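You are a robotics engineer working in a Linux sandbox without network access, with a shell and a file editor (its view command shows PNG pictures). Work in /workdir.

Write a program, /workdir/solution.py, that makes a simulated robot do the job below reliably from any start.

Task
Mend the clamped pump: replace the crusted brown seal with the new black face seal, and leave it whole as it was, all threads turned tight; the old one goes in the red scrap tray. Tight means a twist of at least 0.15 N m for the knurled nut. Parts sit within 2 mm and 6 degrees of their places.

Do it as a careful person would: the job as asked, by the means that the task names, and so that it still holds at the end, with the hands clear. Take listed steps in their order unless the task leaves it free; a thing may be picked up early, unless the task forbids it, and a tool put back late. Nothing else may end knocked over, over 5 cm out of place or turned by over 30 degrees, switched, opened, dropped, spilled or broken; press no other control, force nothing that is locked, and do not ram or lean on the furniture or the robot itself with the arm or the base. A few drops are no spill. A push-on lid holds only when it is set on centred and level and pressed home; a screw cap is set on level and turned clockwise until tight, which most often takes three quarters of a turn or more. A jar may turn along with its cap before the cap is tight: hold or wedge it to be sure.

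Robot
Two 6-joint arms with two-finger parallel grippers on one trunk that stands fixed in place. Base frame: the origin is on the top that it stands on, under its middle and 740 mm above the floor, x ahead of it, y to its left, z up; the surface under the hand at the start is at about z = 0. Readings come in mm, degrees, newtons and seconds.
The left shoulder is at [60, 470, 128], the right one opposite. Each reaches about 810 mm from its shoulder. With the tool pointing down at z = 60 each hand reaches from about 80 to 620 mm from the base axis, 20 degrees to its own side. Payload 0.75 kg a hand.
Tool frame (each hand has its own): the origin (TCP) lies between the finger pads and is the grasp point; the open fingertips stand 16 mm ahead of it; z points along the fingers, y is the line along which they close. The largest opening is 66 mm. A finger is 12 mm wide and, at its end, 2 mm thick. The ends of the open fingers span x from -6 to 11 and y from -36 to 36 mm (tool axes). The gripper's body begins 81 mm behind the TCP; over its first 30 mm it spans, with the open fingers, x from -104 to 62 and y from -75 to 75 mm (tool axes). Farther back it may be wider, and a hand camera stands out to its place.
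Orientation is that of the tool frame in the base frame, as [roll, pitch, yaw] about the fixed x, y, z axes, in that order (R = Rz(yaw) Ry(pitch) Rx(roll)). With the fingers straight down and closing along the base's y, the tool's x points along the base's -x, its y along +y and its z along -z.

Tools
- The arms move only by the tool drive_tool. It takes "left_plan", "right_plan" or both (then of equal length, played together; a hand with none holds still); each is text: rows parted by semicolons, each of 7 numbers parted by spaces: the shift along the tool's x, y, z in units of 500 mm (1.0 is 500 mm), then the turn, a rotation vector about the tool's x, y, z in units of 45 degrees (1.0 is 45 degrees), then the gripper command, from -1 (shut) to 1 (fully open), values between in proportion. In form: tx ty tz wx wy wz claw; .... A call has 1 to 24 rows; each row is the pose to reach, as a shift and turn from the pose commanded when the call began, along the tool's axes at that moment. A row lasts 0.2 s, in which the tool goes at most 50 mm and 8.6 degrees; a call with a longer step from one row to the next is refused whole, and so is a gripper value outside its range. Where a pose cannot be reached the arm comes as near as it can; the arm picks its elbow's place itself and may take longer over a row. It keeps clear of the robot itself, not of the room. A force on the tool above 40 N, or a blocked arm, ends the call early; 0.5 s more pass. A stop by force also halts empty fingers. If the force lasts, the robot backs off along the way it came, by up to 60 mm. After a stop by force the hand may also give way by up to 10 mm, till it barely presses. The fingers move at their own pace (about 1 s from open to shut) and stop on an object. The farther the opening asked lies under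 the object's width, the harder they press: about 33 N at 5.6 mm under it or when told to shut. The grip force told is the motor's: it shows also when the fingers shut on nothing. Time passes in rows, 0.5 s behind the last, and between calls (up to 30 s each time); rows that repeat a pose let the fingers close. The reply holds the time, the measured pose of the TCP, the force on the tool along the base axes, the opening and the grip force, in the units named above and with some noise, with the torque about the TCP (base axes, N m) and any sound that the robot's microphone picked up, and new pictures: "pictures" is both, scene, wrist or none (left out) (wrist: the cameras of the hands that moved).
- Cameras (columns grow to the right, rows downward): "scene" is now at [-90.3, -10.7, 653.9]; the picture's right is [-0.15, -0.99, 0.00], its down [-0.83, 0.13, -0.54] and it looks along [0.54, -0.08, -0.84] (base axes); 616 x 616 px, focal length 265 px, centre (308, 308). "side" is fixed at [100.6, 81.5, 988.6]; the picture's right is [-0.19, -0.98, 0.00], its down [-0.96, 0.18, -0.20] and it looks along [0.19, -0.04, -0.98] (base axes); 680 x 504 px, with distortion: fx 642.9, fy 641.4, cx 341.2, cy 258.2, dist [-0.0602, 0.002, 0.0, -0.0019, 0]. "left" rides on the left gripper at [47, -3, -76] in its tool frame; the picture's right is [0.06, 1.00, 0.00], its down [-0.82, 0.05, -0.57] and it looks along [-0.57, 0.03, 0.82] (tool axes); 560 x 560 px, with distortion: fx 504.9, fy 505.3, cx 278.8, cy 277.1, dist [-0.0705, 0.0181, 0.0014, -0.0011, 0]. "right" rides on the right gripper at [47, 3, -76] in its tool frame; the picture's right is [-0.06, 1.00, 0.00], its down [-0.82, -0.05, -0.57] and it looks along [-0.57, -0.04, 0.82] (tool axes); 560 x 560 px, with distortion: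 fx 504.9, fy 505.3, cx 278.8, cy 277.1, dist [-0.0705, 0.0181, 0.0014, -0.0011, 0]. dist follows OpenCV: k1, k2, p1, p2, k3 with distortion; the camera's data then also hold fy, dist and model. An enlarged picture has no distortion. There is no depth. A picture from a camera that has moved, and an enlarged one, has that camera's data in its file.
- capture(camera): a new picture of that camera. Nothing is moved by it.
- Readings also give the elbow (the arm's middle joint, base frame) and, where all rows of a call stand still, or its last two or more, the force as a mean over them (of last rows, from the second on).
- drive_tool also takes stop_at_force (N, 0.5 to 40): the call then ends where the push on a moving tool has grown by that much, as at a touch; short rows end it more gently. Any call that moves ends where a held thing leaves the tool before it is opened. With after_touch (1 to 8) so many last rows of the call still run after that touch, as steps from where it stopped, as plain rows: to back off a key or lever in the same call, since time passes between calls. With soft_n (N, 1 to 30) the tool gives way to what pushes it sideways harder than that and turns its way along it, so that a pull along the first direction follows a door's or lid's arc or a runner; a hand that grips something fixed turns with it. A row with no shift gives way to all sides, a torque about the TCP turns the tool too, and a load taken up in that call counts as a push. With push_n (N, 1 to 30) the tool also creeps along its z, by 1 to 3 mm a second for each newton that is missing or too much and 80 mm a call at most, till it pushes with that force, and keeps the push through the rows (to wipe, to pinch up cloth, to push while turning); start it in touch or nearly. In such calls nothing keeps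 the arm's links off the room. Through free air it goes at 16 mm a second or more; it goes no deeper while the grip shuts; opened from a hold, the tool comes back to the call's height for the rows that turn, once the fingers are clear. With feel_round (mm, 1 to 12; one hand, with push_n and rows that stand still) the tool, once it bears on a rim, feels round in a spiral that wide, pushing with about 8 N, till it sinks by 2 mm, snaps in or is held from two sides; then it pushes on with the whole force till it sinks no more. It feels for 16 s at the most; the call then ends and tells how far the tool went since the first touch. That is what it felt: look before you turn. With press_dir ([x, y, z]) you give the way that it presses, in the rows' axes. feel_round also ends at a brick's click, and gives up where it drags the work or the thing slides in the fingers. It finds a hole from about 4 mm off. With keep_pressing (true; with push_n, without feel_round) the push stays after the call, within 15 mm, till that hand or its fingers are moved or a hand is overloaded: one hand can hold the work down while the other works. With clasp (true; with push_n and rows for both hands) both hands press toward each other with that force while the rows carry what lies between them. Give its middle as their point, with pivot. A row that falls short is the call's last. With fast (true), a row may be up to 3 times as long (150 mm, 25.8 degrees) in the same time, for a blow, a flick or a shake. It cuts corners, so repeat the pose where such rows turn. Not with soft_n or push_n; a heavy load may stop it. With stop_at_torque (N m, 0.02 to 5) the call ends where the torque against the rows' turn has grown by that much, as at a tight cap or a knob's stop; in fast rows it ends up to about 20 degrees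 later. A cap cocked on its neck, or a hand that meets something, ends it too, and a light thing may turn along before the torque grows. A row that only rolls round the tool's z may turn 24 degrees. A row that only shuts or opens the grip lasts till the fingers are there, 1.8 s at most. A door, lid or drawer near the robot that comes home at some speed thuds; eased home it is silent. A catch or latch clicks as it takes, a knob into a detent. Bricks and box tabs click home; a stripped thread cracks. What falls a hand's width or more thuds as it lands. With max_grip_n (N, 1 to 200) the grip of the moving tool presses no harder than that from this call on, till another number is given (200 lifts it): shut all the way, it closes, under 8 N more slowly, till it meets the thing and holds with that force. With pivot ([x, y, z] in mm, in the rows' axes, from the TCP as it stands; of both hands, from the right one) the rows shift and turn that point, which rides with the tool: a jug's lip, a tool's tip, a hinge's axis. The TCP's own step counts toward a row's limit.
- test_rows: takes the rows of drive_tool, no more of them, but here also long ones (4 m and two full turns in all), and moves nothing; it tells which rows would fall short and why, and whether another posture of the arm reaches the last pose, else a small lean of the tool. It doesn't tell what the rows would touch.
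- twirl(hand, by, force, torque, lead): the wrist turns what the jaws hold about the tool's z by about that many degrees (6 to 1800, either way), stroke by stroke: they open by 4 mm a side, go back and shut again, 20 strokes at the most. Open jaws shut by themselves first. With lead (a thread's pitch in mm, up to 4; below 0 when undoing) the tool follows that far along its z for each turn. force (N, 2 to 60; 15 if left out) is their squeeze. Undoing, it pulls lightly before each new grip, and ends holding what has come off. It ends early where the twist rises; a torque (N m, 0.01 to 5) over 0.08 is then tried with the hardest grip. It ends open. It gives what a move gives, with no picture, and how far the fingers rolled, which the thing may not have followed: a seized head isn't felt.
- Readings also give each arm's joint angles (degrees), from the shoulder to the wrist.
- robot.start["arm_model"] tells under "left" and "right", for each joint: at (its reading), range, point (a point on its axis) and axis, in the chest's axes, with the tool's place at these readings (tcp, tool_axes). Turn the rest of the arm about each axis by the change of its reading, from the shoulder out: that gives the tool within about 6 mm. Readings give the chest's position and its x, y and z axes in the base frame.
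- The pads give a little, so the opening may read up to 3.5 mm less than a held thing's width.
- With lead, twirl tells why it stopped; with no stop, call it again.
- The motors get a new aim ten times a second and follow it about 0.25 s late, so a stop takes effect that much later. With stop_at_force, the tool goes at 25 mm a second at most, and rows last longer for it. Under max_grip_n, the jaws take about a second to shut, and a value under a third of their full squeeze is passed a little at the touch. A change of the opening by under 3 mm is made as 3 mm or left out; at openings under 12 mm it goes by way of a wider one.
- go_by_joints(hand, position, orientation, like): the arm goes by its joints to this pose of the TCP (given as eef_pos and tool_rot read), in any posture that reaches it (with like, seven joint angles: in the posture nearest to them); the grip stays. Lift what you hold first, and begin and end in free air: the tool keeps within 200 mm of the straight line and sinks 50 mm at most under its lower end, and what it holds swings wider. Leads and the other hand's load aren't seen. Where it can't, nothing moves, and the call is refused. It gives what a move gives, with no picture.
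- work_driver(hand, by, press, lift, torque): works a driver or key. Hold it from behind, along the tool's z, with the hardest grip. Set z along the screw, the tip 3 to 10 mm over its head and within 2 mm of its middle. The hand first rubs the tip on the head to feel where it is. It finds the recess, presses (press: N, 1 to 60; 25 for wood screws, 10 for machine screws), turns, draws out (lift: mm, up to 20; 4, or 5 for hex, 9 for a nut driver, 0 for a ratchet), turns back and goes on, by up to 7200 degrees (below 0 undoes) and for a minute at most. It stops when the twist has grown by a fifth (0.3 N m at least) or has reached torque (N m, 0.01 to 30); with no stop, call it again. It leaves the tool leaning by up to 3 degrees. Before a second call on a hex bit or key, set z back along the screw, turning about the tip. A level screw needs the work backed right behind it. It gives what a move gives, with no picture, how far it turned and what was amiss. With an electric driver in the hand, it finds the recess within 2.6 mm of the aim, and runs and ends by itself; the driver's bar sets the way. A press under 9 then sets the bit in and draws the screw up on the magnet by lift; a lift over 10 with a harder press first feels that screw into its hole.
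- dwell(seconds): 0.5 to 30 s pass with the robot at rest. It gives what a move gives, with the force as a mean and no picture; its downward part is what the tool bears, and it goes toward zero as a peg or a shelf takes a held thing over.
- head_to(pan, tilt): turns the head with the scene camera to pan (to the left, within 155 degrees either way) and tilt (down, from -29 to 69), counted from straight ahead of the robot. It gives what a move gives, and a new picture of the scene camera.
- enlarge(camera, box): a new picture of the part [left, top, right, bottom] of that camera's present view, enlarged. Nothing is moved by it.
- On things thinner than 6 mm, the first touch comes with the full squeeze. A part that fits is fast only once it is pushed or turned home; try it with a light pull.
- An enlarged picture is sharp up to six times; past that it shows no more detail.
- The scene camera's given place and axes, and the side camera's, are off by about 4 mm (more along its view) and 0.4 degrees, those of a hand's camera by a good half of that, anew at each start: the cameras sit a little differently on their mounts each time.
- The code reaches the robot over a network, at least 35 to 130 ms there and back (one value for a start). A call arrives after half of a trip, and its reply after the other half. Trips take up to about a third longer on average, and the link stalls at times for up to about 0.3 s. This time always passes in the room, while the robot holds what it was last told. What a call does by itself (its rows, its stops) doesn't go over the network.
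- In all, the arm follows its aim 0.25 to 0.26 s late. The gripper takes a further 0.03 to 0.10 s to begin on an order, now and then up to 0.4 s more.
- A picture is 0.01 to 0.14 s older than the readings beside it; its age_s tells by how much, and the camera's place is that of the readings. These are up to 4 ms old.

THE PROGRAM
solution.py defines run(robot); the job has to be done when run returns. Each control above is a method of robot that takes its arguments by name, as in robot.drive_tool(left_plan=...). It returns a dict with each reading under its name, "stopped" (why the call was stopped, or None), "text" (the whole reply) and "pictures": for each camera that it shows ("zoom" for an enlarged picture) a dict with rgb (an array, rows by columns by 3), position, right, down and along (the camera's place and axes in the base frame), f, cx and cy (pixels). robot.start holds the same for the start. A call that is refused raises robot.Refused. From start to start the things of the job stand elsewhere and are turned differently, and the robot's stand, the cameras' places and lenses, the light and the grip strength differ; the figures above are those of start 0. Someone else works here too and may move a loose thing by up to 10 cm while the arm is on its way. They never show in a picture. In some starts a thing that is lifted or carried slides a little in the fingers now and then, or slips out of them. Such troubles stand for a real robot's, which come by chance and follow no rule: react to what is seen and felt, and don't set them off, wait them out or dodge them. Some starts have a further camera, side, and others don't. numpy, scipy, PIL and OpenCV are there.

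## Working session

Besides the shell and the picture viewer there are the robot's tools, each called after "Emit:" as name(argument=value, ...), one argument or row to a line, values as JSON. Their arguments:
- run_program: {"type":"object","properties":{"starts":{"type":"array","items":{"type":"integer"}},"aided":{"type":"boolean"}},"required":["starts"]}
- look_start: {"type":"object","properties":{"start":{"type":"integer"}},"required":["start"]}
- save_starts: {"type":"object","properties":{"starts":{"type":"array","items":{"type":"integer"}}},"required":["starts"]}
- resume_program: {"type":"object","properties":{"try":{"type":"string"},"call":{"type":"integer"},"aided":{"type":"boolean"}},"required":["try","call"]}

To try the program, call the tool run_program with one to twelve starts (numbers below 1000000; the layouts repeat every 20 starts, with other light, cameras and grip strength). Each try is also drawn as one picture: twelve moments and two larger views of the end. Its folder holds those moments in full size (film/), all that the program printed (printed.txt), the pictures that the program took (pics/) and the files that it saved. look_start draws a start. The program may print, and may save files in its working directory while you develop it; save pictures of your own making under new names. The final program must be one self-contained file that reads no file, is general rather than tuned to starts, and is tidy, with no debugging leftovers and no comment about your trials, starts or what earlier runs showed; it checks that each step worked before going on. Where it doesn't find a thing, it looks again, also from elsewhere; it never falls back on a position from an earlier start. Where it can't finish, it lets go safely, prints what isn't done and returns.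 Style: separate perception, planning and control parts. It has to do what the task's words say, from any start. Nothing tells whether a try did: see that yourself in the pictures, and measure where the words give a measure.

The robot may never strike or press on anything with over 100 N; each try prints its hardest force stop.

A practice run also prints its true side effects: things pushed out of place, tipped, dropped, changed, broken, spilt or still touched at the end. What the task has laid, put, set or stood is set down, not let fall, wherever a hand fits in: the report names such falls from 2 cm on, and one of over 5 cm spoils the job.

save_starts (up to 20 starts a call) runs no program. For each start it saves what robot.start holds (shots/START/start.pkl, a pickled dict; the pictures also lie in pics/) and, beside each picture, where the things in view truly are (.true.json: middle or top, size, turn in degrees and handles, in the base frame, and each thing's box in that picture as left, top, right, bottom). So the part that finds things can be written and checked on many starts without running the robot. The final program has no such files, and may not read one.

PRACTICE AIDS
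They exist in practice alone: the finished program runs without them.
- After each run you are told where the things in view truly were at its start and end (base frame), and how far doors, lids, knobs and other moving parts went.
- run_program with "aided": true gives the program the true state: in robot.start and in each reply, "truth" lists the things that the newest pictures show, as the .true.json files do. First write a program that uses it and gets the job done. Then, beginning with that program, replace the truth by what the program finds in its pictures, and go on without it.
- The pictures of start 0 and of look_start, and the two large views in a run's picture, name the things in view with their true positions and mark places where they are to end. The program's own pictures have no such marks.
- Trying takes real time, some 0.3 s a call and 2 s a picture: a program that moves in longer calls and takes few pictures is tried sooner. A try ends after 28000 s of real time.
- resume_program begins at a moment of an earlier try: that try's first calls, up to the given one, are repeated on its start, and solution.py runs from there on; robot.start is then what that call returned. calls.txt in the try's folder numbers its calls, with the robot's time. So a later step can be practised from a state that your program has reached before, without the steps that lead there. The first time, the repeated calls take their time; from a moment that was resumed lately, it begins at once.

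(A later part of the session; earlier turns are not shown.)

```bash
cd /workdir; ls; wc -l src/*; cat build.sh; cat src/a_geometry.py src/b_shapes.py src/c_parts.py
```

```text
__pycache__
an1.py
an2.py
an3.py
an4.py
ba0.py
ba1.pkl
ba1.py
ba2.pkl
ba2.py
ba3.pkl
ba3.py
ba4.py
ba4f.pkl
ba5.py
ba6.py
ba7.py
ba8.py
build.sh
dev.py
devlog.py
devtail.py
e0.py
e1.py
e2.py
e3.py
e3m.py
exp.sh
fz.py
kin0.py
lg.py
lg2.py
lg3.py
lib0.py
mont.py
pic.py
pics
poses0.pkl
runs
shots
slides.py
solution.py
src
src_old
start0
t1.py
t2.py
t3.py
t4.py
t5.py
t6.py
t7.py
v
      0 src/__pycache__
     86 src/a_geometry.py
    123 src/b_shapes.py
    168 src/c_parts.py
    184 src/d_fitting.py
    144 src/e_scene.py
    280 src/f_planning.py
    218 src/g_arm.py
    133 src/h_watch.py
    246 src/i_skills.py
    107 src/j_job.py
   1689 total
#!/bin/bash
# build.sh [dev]
cd /workdir; cat src/[a-j]_*.py | grep -v '^from [a-j]_[a-z]* import \*$' > solution.py
[ "$1" = dev ] && cat devtail.py >> solution.py
python3 -m py_compile solution.py && wc -l solution.py
import itertools
import math
from dataclasses import dataclass, field
from functools import cached_property, lru_cache, partial

import cv2
import numpy as np
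from scipy.spatial import ConvexHull
from scipy.spatial.transform import Rotation

# ======================================================================
# Geometry (millimetres and degrees; a pose is a 4 x 4 matrix)
# ======================================================================

X, Y, Z = np.eye(3)
DOWN = np.diag([-1.0, 1.0, -1.0])  # tool axes with the fingers straight down


def unit(v):
    v = np.asarray(v, float)
    return v / np.maximum(np.linalg.norm(v, axis=-1, keepdims=True), 1e-12)


def turn(vector):
    """Rotation matrix of a rotation vector."""
    return Rotation.from_rotvec(np.radians(vector)).as_matrix()


def turn_vector(matrix):
    return np.degrees(Rotation.from_matrix(matrix[:3, :3]).as_rotvec())


def pose(position=(0, 0, 0), axes=np.eye(3)):
    out = np.eye(4)
    out[:3, :3], out[:3, 3] = axes, position
    return out


def upright(x, y, z=0.0, yaw=0.0):
    return pose((x, y, z), turn(yaw * Z))


def inverse(frame):
    return pose(-frame[:3, :3].T @ frame[:3, 3], frame[:3, :3].T)


def apply(frame, points):
    return np.asarray(points, float) @ frame[:3, :3].T + frame[:3, 3]


def shifted(frame, shift):
    return pose(frame[:3, 3] + shift, frame[:3, :3])


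def difference(goal, frame):
    """Shift and turn, along the outer axes, that take frame to goal."""
    return np.r_[goal[:3, 3] - frame[:3, 3], turn_vector(goal[:3, :3] @ frame[:3, :3].T)]


def nudged(frame, step):
    """The frame after a shift and a turn about its origin, both along the outer axes."""
    return pose(frame[:3, 3] + step[:3], turn(step[3:]) @ frame[:3, :3])


def yaw_of(frame):
    return math.degrees(math.atan2(frame[1, 0], frame[0, 0]))


def levelled(frame, height=0.0):
    return upright(frame[0, 3], frame[1, 3], height, yaw_of(frame))


def tilt_of(frame):
    return math.degrees(math.acos(np.clip(frame[2, 2], -1, 1)))


def wrap(angle, period=360.0):
    return (angle + period / 2) % period - period / 2


def across(axis):
    """Two unit vectors square to the axis and to each other."""
    first = unit(np.cross(axis, X if abs(axis[0]) < 0.9 else Y))
    return first, np.cross(axis, first)


from a_geometry import *
# ======================================================================
# Perception: shapes
# ======================================================================

class Shape:
    """A rigid thing: the edges that show in a picture, and convex solids that hide edges."""

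    def __init__(self, spacing=1.5):
        self.spacing = spacing
        self.points, self.tangents = np.zeros((0, 3)), np.zeros((0, 3))
        self.cones, self.cylinders, self.hulls, self.lumps = [], [], [], []

    def _add(self, points, tangents):
        self.points = np.vstack([self.points, points])
        self.tangents = np.vstack([self.tangents, np.broadcast_to(tangents, points.shape)])

    def _stations(self, length):
        count = max(2, round(length / self.spacing))
        return (np.arange(count)[:, None] + 0.5) / count

    def line(self, *corners):
        for a, b in zip(corners, corners[1:]):
            a, b = np.array(a, float), np.array(b, float)
            self._add(a + self._stations(np.linalg.norm(b - a)) * (b - a), unit(b - a))

    def circle(self, centre, radius, axis=Z, arc=(0, 360)):
        """A circle, or an arc of it; about z, its angles count from y."""
        u, v = across(axis)
        first, sweep = math.radians(arc[0]), math.radians(arc[1] - arc[0])
        angle = first + sweep * self._stations(sweep * max(radius, 2 * self.spacing))
        self._add(centre + radius * (np.cos(angle) * u + np.sin(angle) * v), np.cos(angle) * v - np.sin(angle) * u)

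    def cylinder(self, foot, radius, span, axis=Z, rims=(True, True), outline=True):
        foot = np.array(foot, float) + span[0] * axis
        length = span[1] - span[0]
        self.cylinders.append((foot, axis, radius, length))
        angles, (u, v) = np.radians(np.arange(0, 360, 15))[:, None], across(axis)
        ring = foot + radius * (np.cos(angles) * u + np.sin(angles) * v)
        self.lumps.append(np.vstack([ring, ring + length * axis]))
        if outline:
            self.cones.append((foot, axis, radius, length))
        for shown, height in zip(rims, (0, length)):
            if shown:
                self.circle(foot + height * axis, radius, axis)

    def hull(self, corners):
        self.hulls.append(np.unique(ConvexHull(corners).equations.round(6), axis=0))
        self.lumps.append(np.array(corners, float))

    def prism(self, outline, span, rims=(True, True)):
        """An upright prism on a convex outline."""
        levels = [[(x, y, z) for x, y in outline] for z in span]
        self.hull(levels[0] + levels[1])
        for shown, level in zip(rims, levels):
            if shown:
                self.line(*level, level[0])

    def box(self, xs, ys, zs, rims=(False, False)):
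        self.prism([(xs[0], ys[0]), (xs[1], ys[0]), (xs[1], ys[1]), (xs[0], ys[1])], zs, rims)

    def edges(self, eye):
        """Points and tangents of all edges, outlines of round parts as seen from the eye."""
        points, tangents = [self.points], [self.tangents]
        for foot, axis, radius, length in self.cones:
            away = eye - foot - ((eye - foot) @ axis) * axis
            share = radius / max(np.linalg.norm(away), 1e-6)
            if share < 0.9:
                near, beside = unit(away), np.cross(axis, unit(away))
                for sign in (1, -1):
                    rim = foot + radius * (share * near + sign * math.sqrt(1 - share ** 2) * beside)
                    points.append(rim + self._stations(length) * length * axis)
                    tangents.append(np.broadcast_to(axis, points[-1].shape))
        return np.vstack(points), np.vstack(tangents)

    def hides(self, eye, points, grow=-0.15):
        """Which of the points lie behind a solid, itself grown by a margin, as seen from the eye."""
        rays = points - eye
        hidden = np.zeros(len(points), bool)

        def slab(room, closing):
            closing = np.where(abs(closing) < 1e-9, 1e-9, closing)
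            meet = room / closing
            return np.where(closing < 0, meet, 0).max(1), np.where(closing > 0, meet, 1).min(1)

        for planes in self.hulls:
            enter, leave = slab(grow - planes[:, :3] @ eye - planes[:, 3], rays @ planes[:, :3].T)
            hidden |= np.maximum(enter, 0) < np.minimum(leave, 1)
        for foot, axis, radius, length in self.cylinders:
            height, climb = (eye - foot) @ axis, rays @ axis
            enter, leave = slab(np.array([length + grow - height, height + grow]), np.c_[climb, -climb])
            start, flat = eye - foot - height * axis, rays - climb[:, None] * axis
            a, b = np.maximum((flat ** 2).sum(1), 1e-9), flat @ start
            square = b * b - a * (start @ start - (radius + grow) ** 2)
            root = np.sqrt(np.maximum(square, 0))
            enter, leave = np.maximum(enter, (-b - root) / a), np.minimum(leave, (-b + root) / a)
            hidden |= (square > 0) & (np.maximum(enter, 0) < np.minimum(leave, 1))
        return hidden

    @cached_property
    def skin(self):
        """Points all over the solids' surfaces."""
        step, clouds = 1.5 * self.spacing, []
        for corners in self.lumps:
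            for a, b, c in corners[ConvexHull(corners).simplices]:
                shares = np.linspace(0, 1, 2 + int(np.linalg.norm([b - a, c - a, c - b], axis=1).max() / step))
                u, v = (grid[np.add.outer(shares, shares) < 1.001, None] for grid in np.meshgrid(shares, shares))
                clouds.append(a + u * (b - a) + v * (c - a))
        cloud = np.vstack(clouds)
        return cloud[np.unique(np.rint(cloud / step), axis=0, return_index=True)[1]]

    def joined(self, other, frame=np.eye(4)):
        """This shape with another one fixed to it."""
        out, axes = Shape(self.spacing), frame[:3, :3]
        out._add(self.points, self.tangents)
        out._add(apply(frame, other.points), other.tangents @ axes.T)
        out.cones = self.cones + [(apply(frame, f), axes @ a, r, h) for f, a, r, h in other.cones]
        out.cylinders = self.cylinders + [(apply(frame, f), axes @ a, r, h) for f, a, r, h in other.cylinders]
        out.hulls = self.hulls + [planes @ inverse(frame) for planes in other.hulls]
        out.lumps = self.lumps + [apply(frame, corners) for corners in other.lumps]
        return out


from b_shapes import *
# ======================================================================
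# Perception: the things of the job, each upright with its origin under its middle
# ======================================================================

STUD_SPAN = 46.0    # from the shaft to either stud
FLANGE_TOP = 74.0
TRAY_FLOOR = 4.0
FINGER_TIP = 16.2   # ahead of the TCP


def pump_shape():
    shape = Shape(2.0)
    shape.box((-49.9, 54.5), (-74.8, 74.8), (0, 5.3), rims=(True, True))
    for x in (-39, 44):
        for y in (-64, 64):
            shape.circle((x, y, 7.3), 3.9)
    quarter = [(29, 14.1), (8.1, 54.9)]
    half = quarter + [(-x, y) for x, y in reversed(quarter)]
    shape.prism(half + [(x, -y) for x, y in reversed(half)], (66.2, 73.5))
    shape.box((-27, 30), (-33, 33), (20, 54))
    shape.box((-15, 15), (-42, 42), (5, 55))
    shape.box((28, 51), (-20, 20), (20, 58))
    for side in (-1, 1):
        shape.box((28, 55.7), sorted((side * 20, side * 21.9)), (18, 62.3), rims=(False, True))
        shape.cylinder((0, side * STUD_SPAN, 0), 2.4, (FLANGE_TOP, 121), rims=(False, False))
    return shape


def bore_shape():
    """What the housing covers: the gasket and the shaft."""
    shape = Shape(1.5)
    shape.circle((0, 0, 76.2), 23.45)
    shape.circle((0, 0, 75.0), 20.7)
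    shape.cylinder((0, 0, 0), 4, (FLANGE_TOP, 86.3), rims=(False, True))
    shape.cylinder((0, 0, 0), 3, (87, 99))
    shape.circle((0, 0, 100), 2.1)
    return shape


def seal_shape():
    shape = Shape(1.0)
    shape.cylinder((0, 0, 0), 10.9, (1.0, 2.0), rims=(True, False), outline=False)
    shape.cylinder((0, 0, 0), 11.06, (2.0, 8.0), rims=(False, True), outline=False)
    shape.cylinder((0, 0, 0), 8.42, (9.7, 12.2), outline=False)
    shape.circle((0, 0, 12.2), 4.24)
    return shape


def impeller_shape():
    shape = Shape(1.0)
    shape.cylinder((0, 0, 0), 19.15, (0, 2.0), rims=(False, True), outline=False)
    shape.cylinder((0, 0, 0), 5.8, (2.0, 20.9), rims=(False, True), outline=False)
    for angle in range(30, 360, 60):
        vane = upright(0, 0, 0, angle)
        shape.hull(apply(vane, [(x, y, z) for x in (6, 18.5) for y in (-1.05, 1.05) for z in (2.0, 12.2)]))
        shape.line(*apply(vane, [(x, y, 12.2) for x, y in ((7, -1.05), (18.5, -1.05), (18.5, 1.05), (7, 1.05))]))
    return shape


def housing_shape():
    shape = Shape(2.0)
    shape.cylinder((0, 0, 0), 27.95, (0, 37.4))
    shape.circle((0, 0, 39.1), 27)
    shape.cylinder((0, 0, 0), 14.05, (37.4, 58), rims=(False, False))
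    shape.cylinder((0, 0, 0), 15, (58, 58.9), rims=(False, True), outline=False)
    shape.cylinder((0, 0, 0), 13.2, (58.9, 62), rims=(False, True), outline=False)
    shape.circle((0, 0, 62), 10.9)
    shape.cylinder((0, 0, 18.9), 9.5, (27, 50), axis=-X, rims=(False, False))
    shape.cylinder((0, 0, 18.9), 10.25, (50.5, 54), axis=-X, rims=(True, False), outline=False)
    for side in (-1, 1):
        shape.box((-7.8, 7.8), sorted((side * 27, side * STUD_SPAN)), (30.5, 38))
        shape.cylinder((0, side * STUD_SPAN, 0), 9, (30.5, 38), rims=(False, False), outline=False)
        shape.circle((0, side * STUD_SPAN, 38.2), 2.9)
        for z in (30.5, 38):
            shape.circle((0, side * STUD_SPAN, z), 9, arc=(-25 - 90 * side, 205 - 90 * side))
            for x in (-7.8, 7.8):
                shape.line((x, side * 28, z), (x, side * 41, z))
    return shape


def nut_shape():
    shape = Shape(1.0)
    shape.cylinder((0, 0, 0), 10.82, (3.8, 12))
    shape.circle((0, 0, 12), 2.83)
    return shape


def tray_shape():
    shape = Shape(2.0)
    shape.box((-52, 52), (-42, 42), (0, TRAY_FLOOR))
    for side in (-1, 1):
        shape.box((-52, 52), sorted((side * 42, side * 45)), (0, 28))
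        shape.box(sorted((side * 52, side * 55)), (-42, 42), (0, 28))
        shape.line((-45, side * 45, 28), (45, side * 45, 28))
        shape.line((side * 55, -35, 28), (side * 55, 35, 28))
    return shape


def stand_shape():
    """The robot's mast and the feet of its arms, in the base frame."""
    shape = Shape(3.0)
    shape.cylinder((0, 0, 0), 52, (0, 12))
    shape.cylinder((0, 0, 0), 42, (0, 62))
    shape.hull([(x + dx, dy, z) for x, z in ((0, 40), (-195, 430)) for dx in (-28, 28) for dy in (-28, 28)])
    for y in (-470, 470):
        shape.cylinder((60, y, 0), 115, (0, 50))
        shape.cylinder((60, y, 0), 75, (0, 190))
    return shape


def finger_shape(opening, spacing=1.0):
    """Both fingers in the tool's frame."""
    shape = Shape(spacing)
    for side in (-1, 1):
        def at(x, y, z):
            return x, side * (opening / 2 + y), z
        shape.line(at(8.1, 0, FINGER_TIP), at(-1.7, -0.1, FINGER_TIP), at(-22.5, 5.7, -40))
        shape.line(at(8.1, 1.9, FINGER_TIP), at(15.4, 17.6, -20))
        shape.hull([at(x, y, FINGER_TIP) for x in (-1.7, 8.1) for y in (0, 1.9)]
                   + [at(x, y, -60) for x in (-29.9, 23.5) for y in (7.8, 35)])
    return shape


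@lru_cache
def hand_skin(opening):
    """Points on the fingers and round the gripper's body, with some room to spare."""
    body = Shape(5.0)
    body.box((-108, 68), (-80, 80), (-125, -72))
    return np.vstack([finger_shape(opening, 2.0).skin, body.skin])


@dataclass(eq=False)
class Kind:
    """What is known of a sort of part."""
    shape: Shape
    band: tuple      # between these heights the fingers hold it
    width: float     # the gripper's reading when they do
    opening: float   # the opening with which they come and go
    gates: tuple     # heights over its seat just above where it meets the shaft or the studs
    warmth: tuple    # the range of its colour, from bluish (below 0) to golden
    period: float = 0.0  # the turn after which it looks the same; 0 if it is round
    push: float = 0.0    # the force that it is sent home with
    snaps: bool = False

    @cached_property
    def height(self):
        return self.shape.skin[:, 2].max()


PUMP, BORE, TRAY, STAND = pump_shape(), bore_shape(), tray_shape(), stand_shape()
NUT = Kind(nut_shape(), (4, 12), 20.3, 31, (13,), (0.55, 4))
HOUSING = Kind(housing_shape(), (42, 58), 26.9, 42, (36, 21), (-0.4, 0.3), period=360, push=10)
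IMPELLER = Kind(impeller_shape(), (13.8, 20.5), 11.7, 24, (17,), (-0.25, 0.3), period=60, push=34, snaps=True)
OLD_SEAL = Kind(seal_shape(), (2.3, 8), 20.7, 32, (29,), (0.15, 1.1))
NEW_SEAL = Kind(seal_shape(), (2.3, 8), 20.5, 32, (29,), (-2, 0.12), push=14)


@dataclass(eq=False)
class Part:
    name: str
    kind: Kind
    seat: np.ndarray             # its place on the pump, in the pump's frame
    frame: np.ndarray = None     # where it was last seen
    mounted: bool = True         # on its shaft or stud
    lost: bool = False

wc: src/__pycache__: Is a directory
```

```bash
cd /workdir; cat src/d_fitting.py src/e_scene.py
```

```text
from c_parts import *
# ======================================================================
# Perception: pictures, and fitting shapes to their edges
# ======================================================================

class View:
    """A picture with its lens, its camera's pose (eye), and the things known to block its sight (screens)."""

    def __init__(self, picture):
        self.rgb = np.asarray(picture["rgb"])
        axes = np.column_stack([picture["right"], picture["down"], picture["along"]])
        self.reported = pose(picture["position"], Rotation.from_matrix(axes).as_matrix())
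        self.eye, self.screens = self.reported, []
        self.focal = np.array([picture["f"], picture.get("fy", picture["f"])], float)
        self.centre = np.array([picture["cx"], picture["cy"]], float) - 0.5
        self.distortion = np.array(picture.get("dist", np.zeros(5)), float)
        self.size = np.array(self.rgb.shape[1::-1])
        self.tone = cv2.GaussianBlur(np.sqrt(self.rgb.astype(np.float32) * 255), (0, 0), 0.8)
        self._ridges = {}

    def project(self, points):
        """Pixels of points given in the camera's frame."""
        x, y = np.clip(points[..., :2] / np.maximum(points[..., 2:], 1e-3), -2, 2).T
        k1, k2, p1, p2, k3 = self.distortion
        r2 = x * x + y * y
        radial = 1 + r2 * (k1 + r2 * (k2 + r2 * k3))
        bent = [x * radial + 2 * p1 * x * y + p2 * (r2 + 2 * x * x),
                y * radial + p1 * (r2 + 2 * y * y) + 2 * p2 * x * y]
        return np.array(bent).T * self.focal + self.centre

    def rays(self, pixels):
        """Directions, in the camera's frame, in which pixels look."""
        lens = np.array([[self.focal[0], 0, self.centre[0]], [0, self.focal[1], self.centre[1]], [0, 0, 1]])
        flat = cv2.undistortPoints(np.asarray(pixels, float).reshape(-1, 1, 2), lens, self.distortion)[:, 0]
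        return unit(np.c_[flat, np.ones(len(flat))])

    def shows(self, pixels, border=3):
        return ((pixels > border) & (pixels < self.size - 1 - border)).all(-1)

    def sample(self, image, pixels):
        pixels = pixels.astype(np.float32)
        return cv2.remap(image, pixels[..., 0], pixels[..., 1], cv2.INTER_LINEAR, borderMode=cv2.BORDER_REPLICATE)

    def crossings(self, pixels, normals, reach):
        """Colour edges on short lines across the expected ones: their offsets and strengths (0 to 1)."""
        steps = np.arange(-reach - 2, reach + 3.0)
        lines = pixels[:, None] + steps[:, None] * normals[:, None]
        along = normals[:, None, ::-1] * (1, -1)
        profile = sum(self.sample(self.tone, lines + k * along) for k in (-2, -1, 0, 1, 2)) / 5
        slope = np.linalg.norm(profile[:, 2:] - profile[:, :-2], axis=2) / 2
        before, here, after = slope[:, :-2], slope[:, 1:-1], slope[:, 2:]
        floor = 1.0 + np.percentile(slope, 30)
        strength = np.where((here > before) & (here >= after), np.clip(here / floor - 1, 0, None), 0)
        offset = steps[2:-2] + np.clip(0.5 * (before - after) / np.minimum(before - 2 * here + after, -1e-6), -0.5, 0.5)
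        best = np.argsort(-strength, axis=1)[:, :5]
        strength = np.take_along_axis(strength, best, 1)
        return np.take_along_axis(offset, best, 1), strength / (strength + 1.5)

    def ridges(self, shrink):
        """Edge strength in eight directions, on a shrunk picture."""
        if shrink not in self._ridges:
            small = cv2.resize(self.tone, None, fx=1 / shrink, fy=1 / shrink, interpolation=cv2.INTER_AREA)
            gx, gy = (cv2.Sobel(small, cv2.CV_32F, dx, 1 - dx) / 8 for dx in (1, 0))
            whole = np.sqrt((gx ** 2 + gy ** 2).sum(2)) + 1e-6
            maps = []
            for angle in np.arange(8) * np.pi / 8:
                part = np.linalg.norm(gx * math.cos(angle) + gy * math.sin(angle), axis=2)
                ridge = cv2.GaussianBlur((part / whole) ** 6 * whole ** 2 / (whole ** 2 + 25), (0, 0), 0.8)
                maps.append(ridge - 0.7 * cv2.GaussianBlur(ridge, (0, 0), 5))
            self._ridges[shrink] = np.array(maps)
        return self._ridges[shrink]


@dataclass
class Fit:
    frame: np.ndarray      # the shape's pose in the camera's frame
    share: float = 0.0     # the share of its visible edge points that lie on an edge of the picture
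    count: int = 0         # how many do
    information: np.ndarray = field(default_factory=lambda: np.zeros((6, 6)))  # along the shape's axes


def screened(points, screens):
    """Which points lie behind a screen: a shape and its pose. All is in the camera's frame."""
    hidden = np.zeros(len(points), bool)
    for shape, frame in screens:
        back = inverse(frame)
        hidden |= shape.hides(back[:3, 3], apply(back, points), 0.7)
    return hidden


def visible_edges(view, shape, frame, screens):
    """The shape's edge points in view: in its own frame, as pixels, and their normals in the picture."""
    eye = inverse(frame)[:3, 3]
    points, tangents = shape.edges(eye)
    seen = apply(frame, points)
    pixels = view.project(seen)
    run = view.project(seen + 0.1 * tangents @ frame[:3, :3].T) - pixels
    keep = view.shows(pixels) & (seen[:, 2] > 10)
    keep &= np.linalg.norm(run, axis=1) > 0.025 * view.focal[0] / np.maximum(seen[:, 2], 10)
    keep[keep] = ~shape.hides(eye, points[keep])
    keep[keep] = ~screened(seen[keep], screens)
    return points[keep], pixels[keep], unit(run[keep])[:, ::-1] * (1, -1)


def edge_jacobian(view, frame, points, normals):
    """How each edge point moves across its edge with a shift and turn along the shape's own axes."""
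    seen = apply(frame, points)
    gain = normals * view.focal / seen[:, 2:]
    pull = np.c_[gain, -(gain * seen[:, :2]).sum(1) / seen[:, 2]] @ frame[:3, :3]
    return np.c_[pull, np.radians(np.cross(points, pull))]


def refine(view, shape, frame, slack, screens=(), reaches=(8, 4, 3), prior=None):
    """Pull a shape onto the nearby edges. slack: how far off the prior may be, along its six axes."""
    prior = frame if prior is None else prior
    stiffness = np.diag(1 / np.asarray(slack, float) ** 2)
    fit = Fit(frame)
    for reach in reaches:
        points, pixels, normals = visible_edges(view, shape, frame, screens)
        if len(points) < 8:
            return Fit(frame)
        offsets, strengths = view.crossings(pixels, normals, reach)
        for width in np.geomspace(reach * 0.6, max(reach * 0.25, 0.7), 5):
            moved = ((view.project(apply(frame, points)) - pixels) * normals).sum(1)
            gaps = offsets - moved[:, None]
            votes = strengths * np.exp(-0.5 * (gaps / width) ** 2)
            votes /= votes.sum(1, keepdims=True) + 0.25
            weight = 0.25 / width ** 2
            jacobian = edge_jacobian(view, frame, points, normals)
            information = weight * jacobian.T @ (votes.sum(1)[:, None] * jacobian) + stiffness
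            drift = difference(inverse(frame) @ prior, np.eye(4))
            step = np.linalg.solve(information, weight * jacobian.T @ (votes * gaps).sum(1) + stiffness @ drift)
            frame = frame @ nudged(np.eye(4), step)
        hits = ((abs(gaps) < 1.3) & (strengths > 0.2)).any(1)
        fit = Fit(frame, hits.mean(), int(hits.sum()), information - stiffness)
    return fit


def search(view, shape, guesses, radius, screens=(), shrink=3, keep=3):
    """Slide each guess over the picture by up to radius pixels; the poses that match best."""
    span = math.ceil(radius / shrink)
    maps = np.pad(view.ridges(shrink), ((0, 0), (span, span + 1), (span, span + 1)))
    found = []
    for guess in guesses:
        points, pixels, normals = visible_edges(view, shape, guess, screens)
        if len(points) < 8:
            continue
        pick = slice(None, None, math.ceil(len(points) / 400))
        cells = np.rint((pixels[pick] + 0.5) / shrink - 0.5).astype(int)
        ways = np.rint(np.arctan2(normals[pick, 1], normals[pick, 0]) / (np.pi / 8)).astype(int) % 8
        score = sum(maps[w, v:v + 2 * span + 1, u:u + 2 * span + 1] for w, (u, v) in zip(ways, cells)) / len(cells)
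        middle = pixels.mean(0)
        for _ in range(2):
            row, column = np.unravel_index(score.argmax(), score.shape)
            old, new = view.rays([middle, middle + shrink * (np.array([column, row]) - span)])
            swing = pose(axes=turn(np.degrees(np.cross(old, new))))
            found.append((score[row, column], guess, swing @ guess, apply(guess, points).mean(0), swing))
            score[max(row - 2, 0):row + 3, max(column - 2, 0):column + 3] = -1
    found.sort(key=lambda entry: -entry[0])
    return [shifted(guess, apply(swing, centre) - centre) for _, guess, _, centre, swing in found[:keep]]


def match(view, shape, guesses, radius, slack, others=()):
    """The best fit within radius (mm) of any guess. Guesses and other things' poses are in the base frame."""
    back = inverse(view.eye)
    guesses = [back @ guess for guess in guesses]
    screens = view.screens + [(other, back @ frame) for other, frame in others]
    pixels = radius * view.focal[0] / max(apply(guesses[0], shape.points.mean(0))[2], 30)
    starts = search(view, shape, guesses, pixels, screens, max(2, math.ceil(pixels / 35)), 3 + len(guesses) // 8)
    fits = [refine(view, shape, start, slack, screens) for start in starts]
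    return max(fits, key=lambda fit: fit.count * fit.share, default=Fit(guesses[0]))


def looks_like(view, kind, fit, share=0.6):
    """Whether a fit has the edges and the colour of this kind of part."""
    points = apply(fit.frame, kind.shape.skin[::5])
    pixels = view.project(points)
    pixels = pixels[view.shows(pixels) & ~screened(points, view.screens)]
    if fit.share < share or fit.count < 25 or len(pixels) < 10:
        return False
    red, _, blue = np.log(view.sample(view.rgb, pixels[None])[0] + 8.0).T
    return kind.warmth[0] < np.median(red - blue) < kind.warmth[1]


from d_fitting import *
# ======================================================================
# Perception: the table and what is on it
# ======================================================================

CELL = 2.0
GRID = np.stack(np.meshgrid(np.arange(-100, 700, CELL), np.arange(-620, 620, CELL), [0.0], indexing="ij"), -1)[:, :, 0]


def cells_of(points):
    """Row and column of the grid's cell under each point."""
    return tuple(np.clip((points[..., i] - GRID[0, 0, i]) / CELL + 0.5, 0, GRID.shape[i] - 1).astype(int)
                 for i in (0, 1))


def widened(image, margin):
    size = 2 * round(margin / CELL) + 1
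    return cv2.dilate(image.astype(np.float32), cv2.getStructuringElement(cv2.MORPH_ELLIPSE, (size, size)))


def grounded(frame, shape, eye, floor=0.0):
    """The pose slid along the line of sight till the shape rests at this height."""
    ray = frame[:3, 3] - eye[:3, 3]
    return shifted(frame, ray * (floor - apply(frame, shape.skin)[:, 2].min()) / ray[2])


class Overview:
    """What pictures from one place show, laid out on the table's grid."""

    def __init__(self, views):
        self.origin = views[0].eye[:3, 3]
        self.colours, self.seen = np.zeros(GRID.shape, np.float32), np.zeros(GRID.shape[:2], bool)
        for view in views:
            points = apply(inverse(view.eye), GRID)
            pixels = view.project(points)
            inside = view.shows(pixels) & (points[..., 2] > 20)
            inside[inside] = ~screened(points[inside], view.screens)
            smooth = cv2.GaussianBlur(view.rgb.astype(np.float32), (0, 0), 1)
            self.colours[inside] = view.sample(smooth, pixels)[inside]
            self.seen |= inside
        tones = np.log(self.colours + 8)
        light = tones.mean(2)
        tint = tones - light[..., None]
        usual = self.seen & (tint[..., 0] < np.percentile(tint[self.seen, 0], 40))
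        self.bare = self.seen & (np.linalg.norm(tint - np.median(tint[usual], 0), axis=2) < 0.11)
        self.bare &= light > np.median(light[usual]) - 0.8

    def covered(self, points, margin):
        """The cells that a thing with this skin hides."""
        mask = np.zeros(self.seen.shape, bool)
        points = points[points[:, 2] < self.origin[2] - 20]
        drop = self.origin[2] / (self.origin[2] - points[:, 2:])
        mask[cells_of(self.origin + (points - self.origin) * drop)] = True
        return widened(mask, margin) > 0

    def shows(self, points):
        """Whether there is something about where a thing with this skin should be."""
        return (self.covered(points, 10) & ~self.bare).sum() > 0.55 * self.covered(points, 1).sum()

    def tinted(self, hue, spread):
        hues, saturation, _ = np.moveaxis(cv2.cvtColor(self.colours, cv2.COLOR_RGB2HSV), 2, 0)
        return (abs(wrap(hues - hue)) < spread) & (saturation > 0.45) & ~self.bare

    def patches(self, mask, height, least):
        """The points of each patch of at least this area, were they at this height; the largest first."""
        _, labels, stats, _ = cv2.connectedComponentsWithStats(mask.astype(np.uint8))
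        areas = stats[1:, cv2.CC_STAT_AREA] * CELL ** 2
        return [self.origin + (GRID[labels == 1 + i] - self.origin) * (1 - height / self.origin[2])
                for i in np.argsort(-areas) if areas[i] >= least]

    def pump_guesses(self):
        """Where pairs of brass nuts are as far apart as the pump's, the nearest first."""
        nuts = [patch.mean(0) for patch in self.patches(self.tinted(42, 16), 121, 200)]
        pairs = [(a, b) for a in nuts for b in nuts if a[1] > b[1] and abs(math.dist(a, b) - 2 * STUD_SPAN) < 8]
        return [upright(*(a + b)[:2] / 2, 0, math.degrees(math.atan2(b[0] - a[0], a[1] - b[1])))
                for a, b in sorted(pairs, key=lambda pair: pair[0][0] + pair[1][0])]

    def tray_guesses(self):
        guesses = []
        for patch in self.patches(self.tinted(2, 16), 20, 4000):
            (x, y), (length, width), yaw = cv2.minAreaRect(patch[:, :2].astype(np.float32))
            guesses.append(upright(x, y, 0, yaw + 90 * (width > length)))
        return guesses


class Scene:
    """Where everything is believed to be."""

    def __init__(self):
        self.pump = self.tray = None
        self.nuts = [Part(f"{name} nut", NUT, upright(0, y, 112)) for name, y in
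                     (("left", STUD_SPAN), ("right", -STUD_SPAN))]
        self.housing = Part("housing", HOUSING, upright(0, 0, FLANGE_TOP))
        self.impeller = Part("impeller", IMPELLER, upright(0, 0, 86))
        self.old_seal = Part("old seal", OLD_SEAL, upright(0, 0, FLANGE_TOP))
        self.new_seal = Part("new seal", NEW_SEAL, upright(0, 0, FLANGE_TOP), mounted=False, lost=True)
        self.parts = [*self.nuts, self.housing, self.impeller, self.old_seal, self.new_seal]
        self.clutter = np.zeros(GRID.shape[:2])     # the heights of all that isn't of the job
        self.free = np.zeros(GRID.shape[:2], bool)  # where the table shows

    def place_pump(self, frame):
        self.pump = frame
        for part in self.parts:
            part.frame = frame @ part.seat

    def pump_shape(self):
        return PUMP.joined(HOUSING.shape, self.housing.seat) if self.housing.mounted else PUMP.joined(BORE)

    def in_tray(self, frame):
        return (abs((inverse(self.tray) @ frame)[:2, 3]) < (52, 42)).all()

    def floor(self, frame):
        """The height of what a loose thing at this pose lies on."""
        on_plate = (abs((inverse(self.pump) @ frame)[:2, 3]) < (52, 75)).all()
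        return TRAY_FLOOR if self.in_tray(frame) else 5.3 if on_plate else 0.0

    def known(self, without=()):
        """Shape and pose of each part whose place is known."""
        return [(part.kind.shape, part.frame) for part in self.parts if not part.lost and part not in without]

    def skins(self, without=()):
        things = [(STAND, np.eye(4)), (PUMP, self.pump), (BORE, self.pump), (TRAY, self.tray), *self.known(without)]
        return np.vstack([apply(frame, shape.skin) for shape, frame in things if frame is not None])

    def strangers(self, overview):
        """The cells that show neither the table nor a known thing."""
        return overview.seen & ~overview.bare & ~overview.covered(self.skins(), 7)

    def note_clutter(self, overview):
        """Take each unknown thing to rise steeply from its near edge on."""
        mask = cv2.morphologyEx(self.strangers(overview).astype(np.uint8), cv2.MORPH_OPEN, np.ones((4, 4)))
        run = np.cumsum(mask, 0, dtype=int)
        run -= np.maximum.accumulate(np.where(mask, 0, run), 0)
        heights = np.minimum(mask * 10 + 2 * CELL * run, 270)
        self.clutter = np.maximum(heights, 0.8 * cv2.dilate(heights.astype(np.float32), np.ones((1, 21))) - 40)
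        self.free = overview.bare

    def relief(self, margin, without=()):
        """The height of the highest thing within the margin of each cell."""
        heights, points = self.clutter.copy(), self.skins(without)
        np.maximum.at(heights, cells_of(points), points[:, 2])
        return widened(heights, margin)
```

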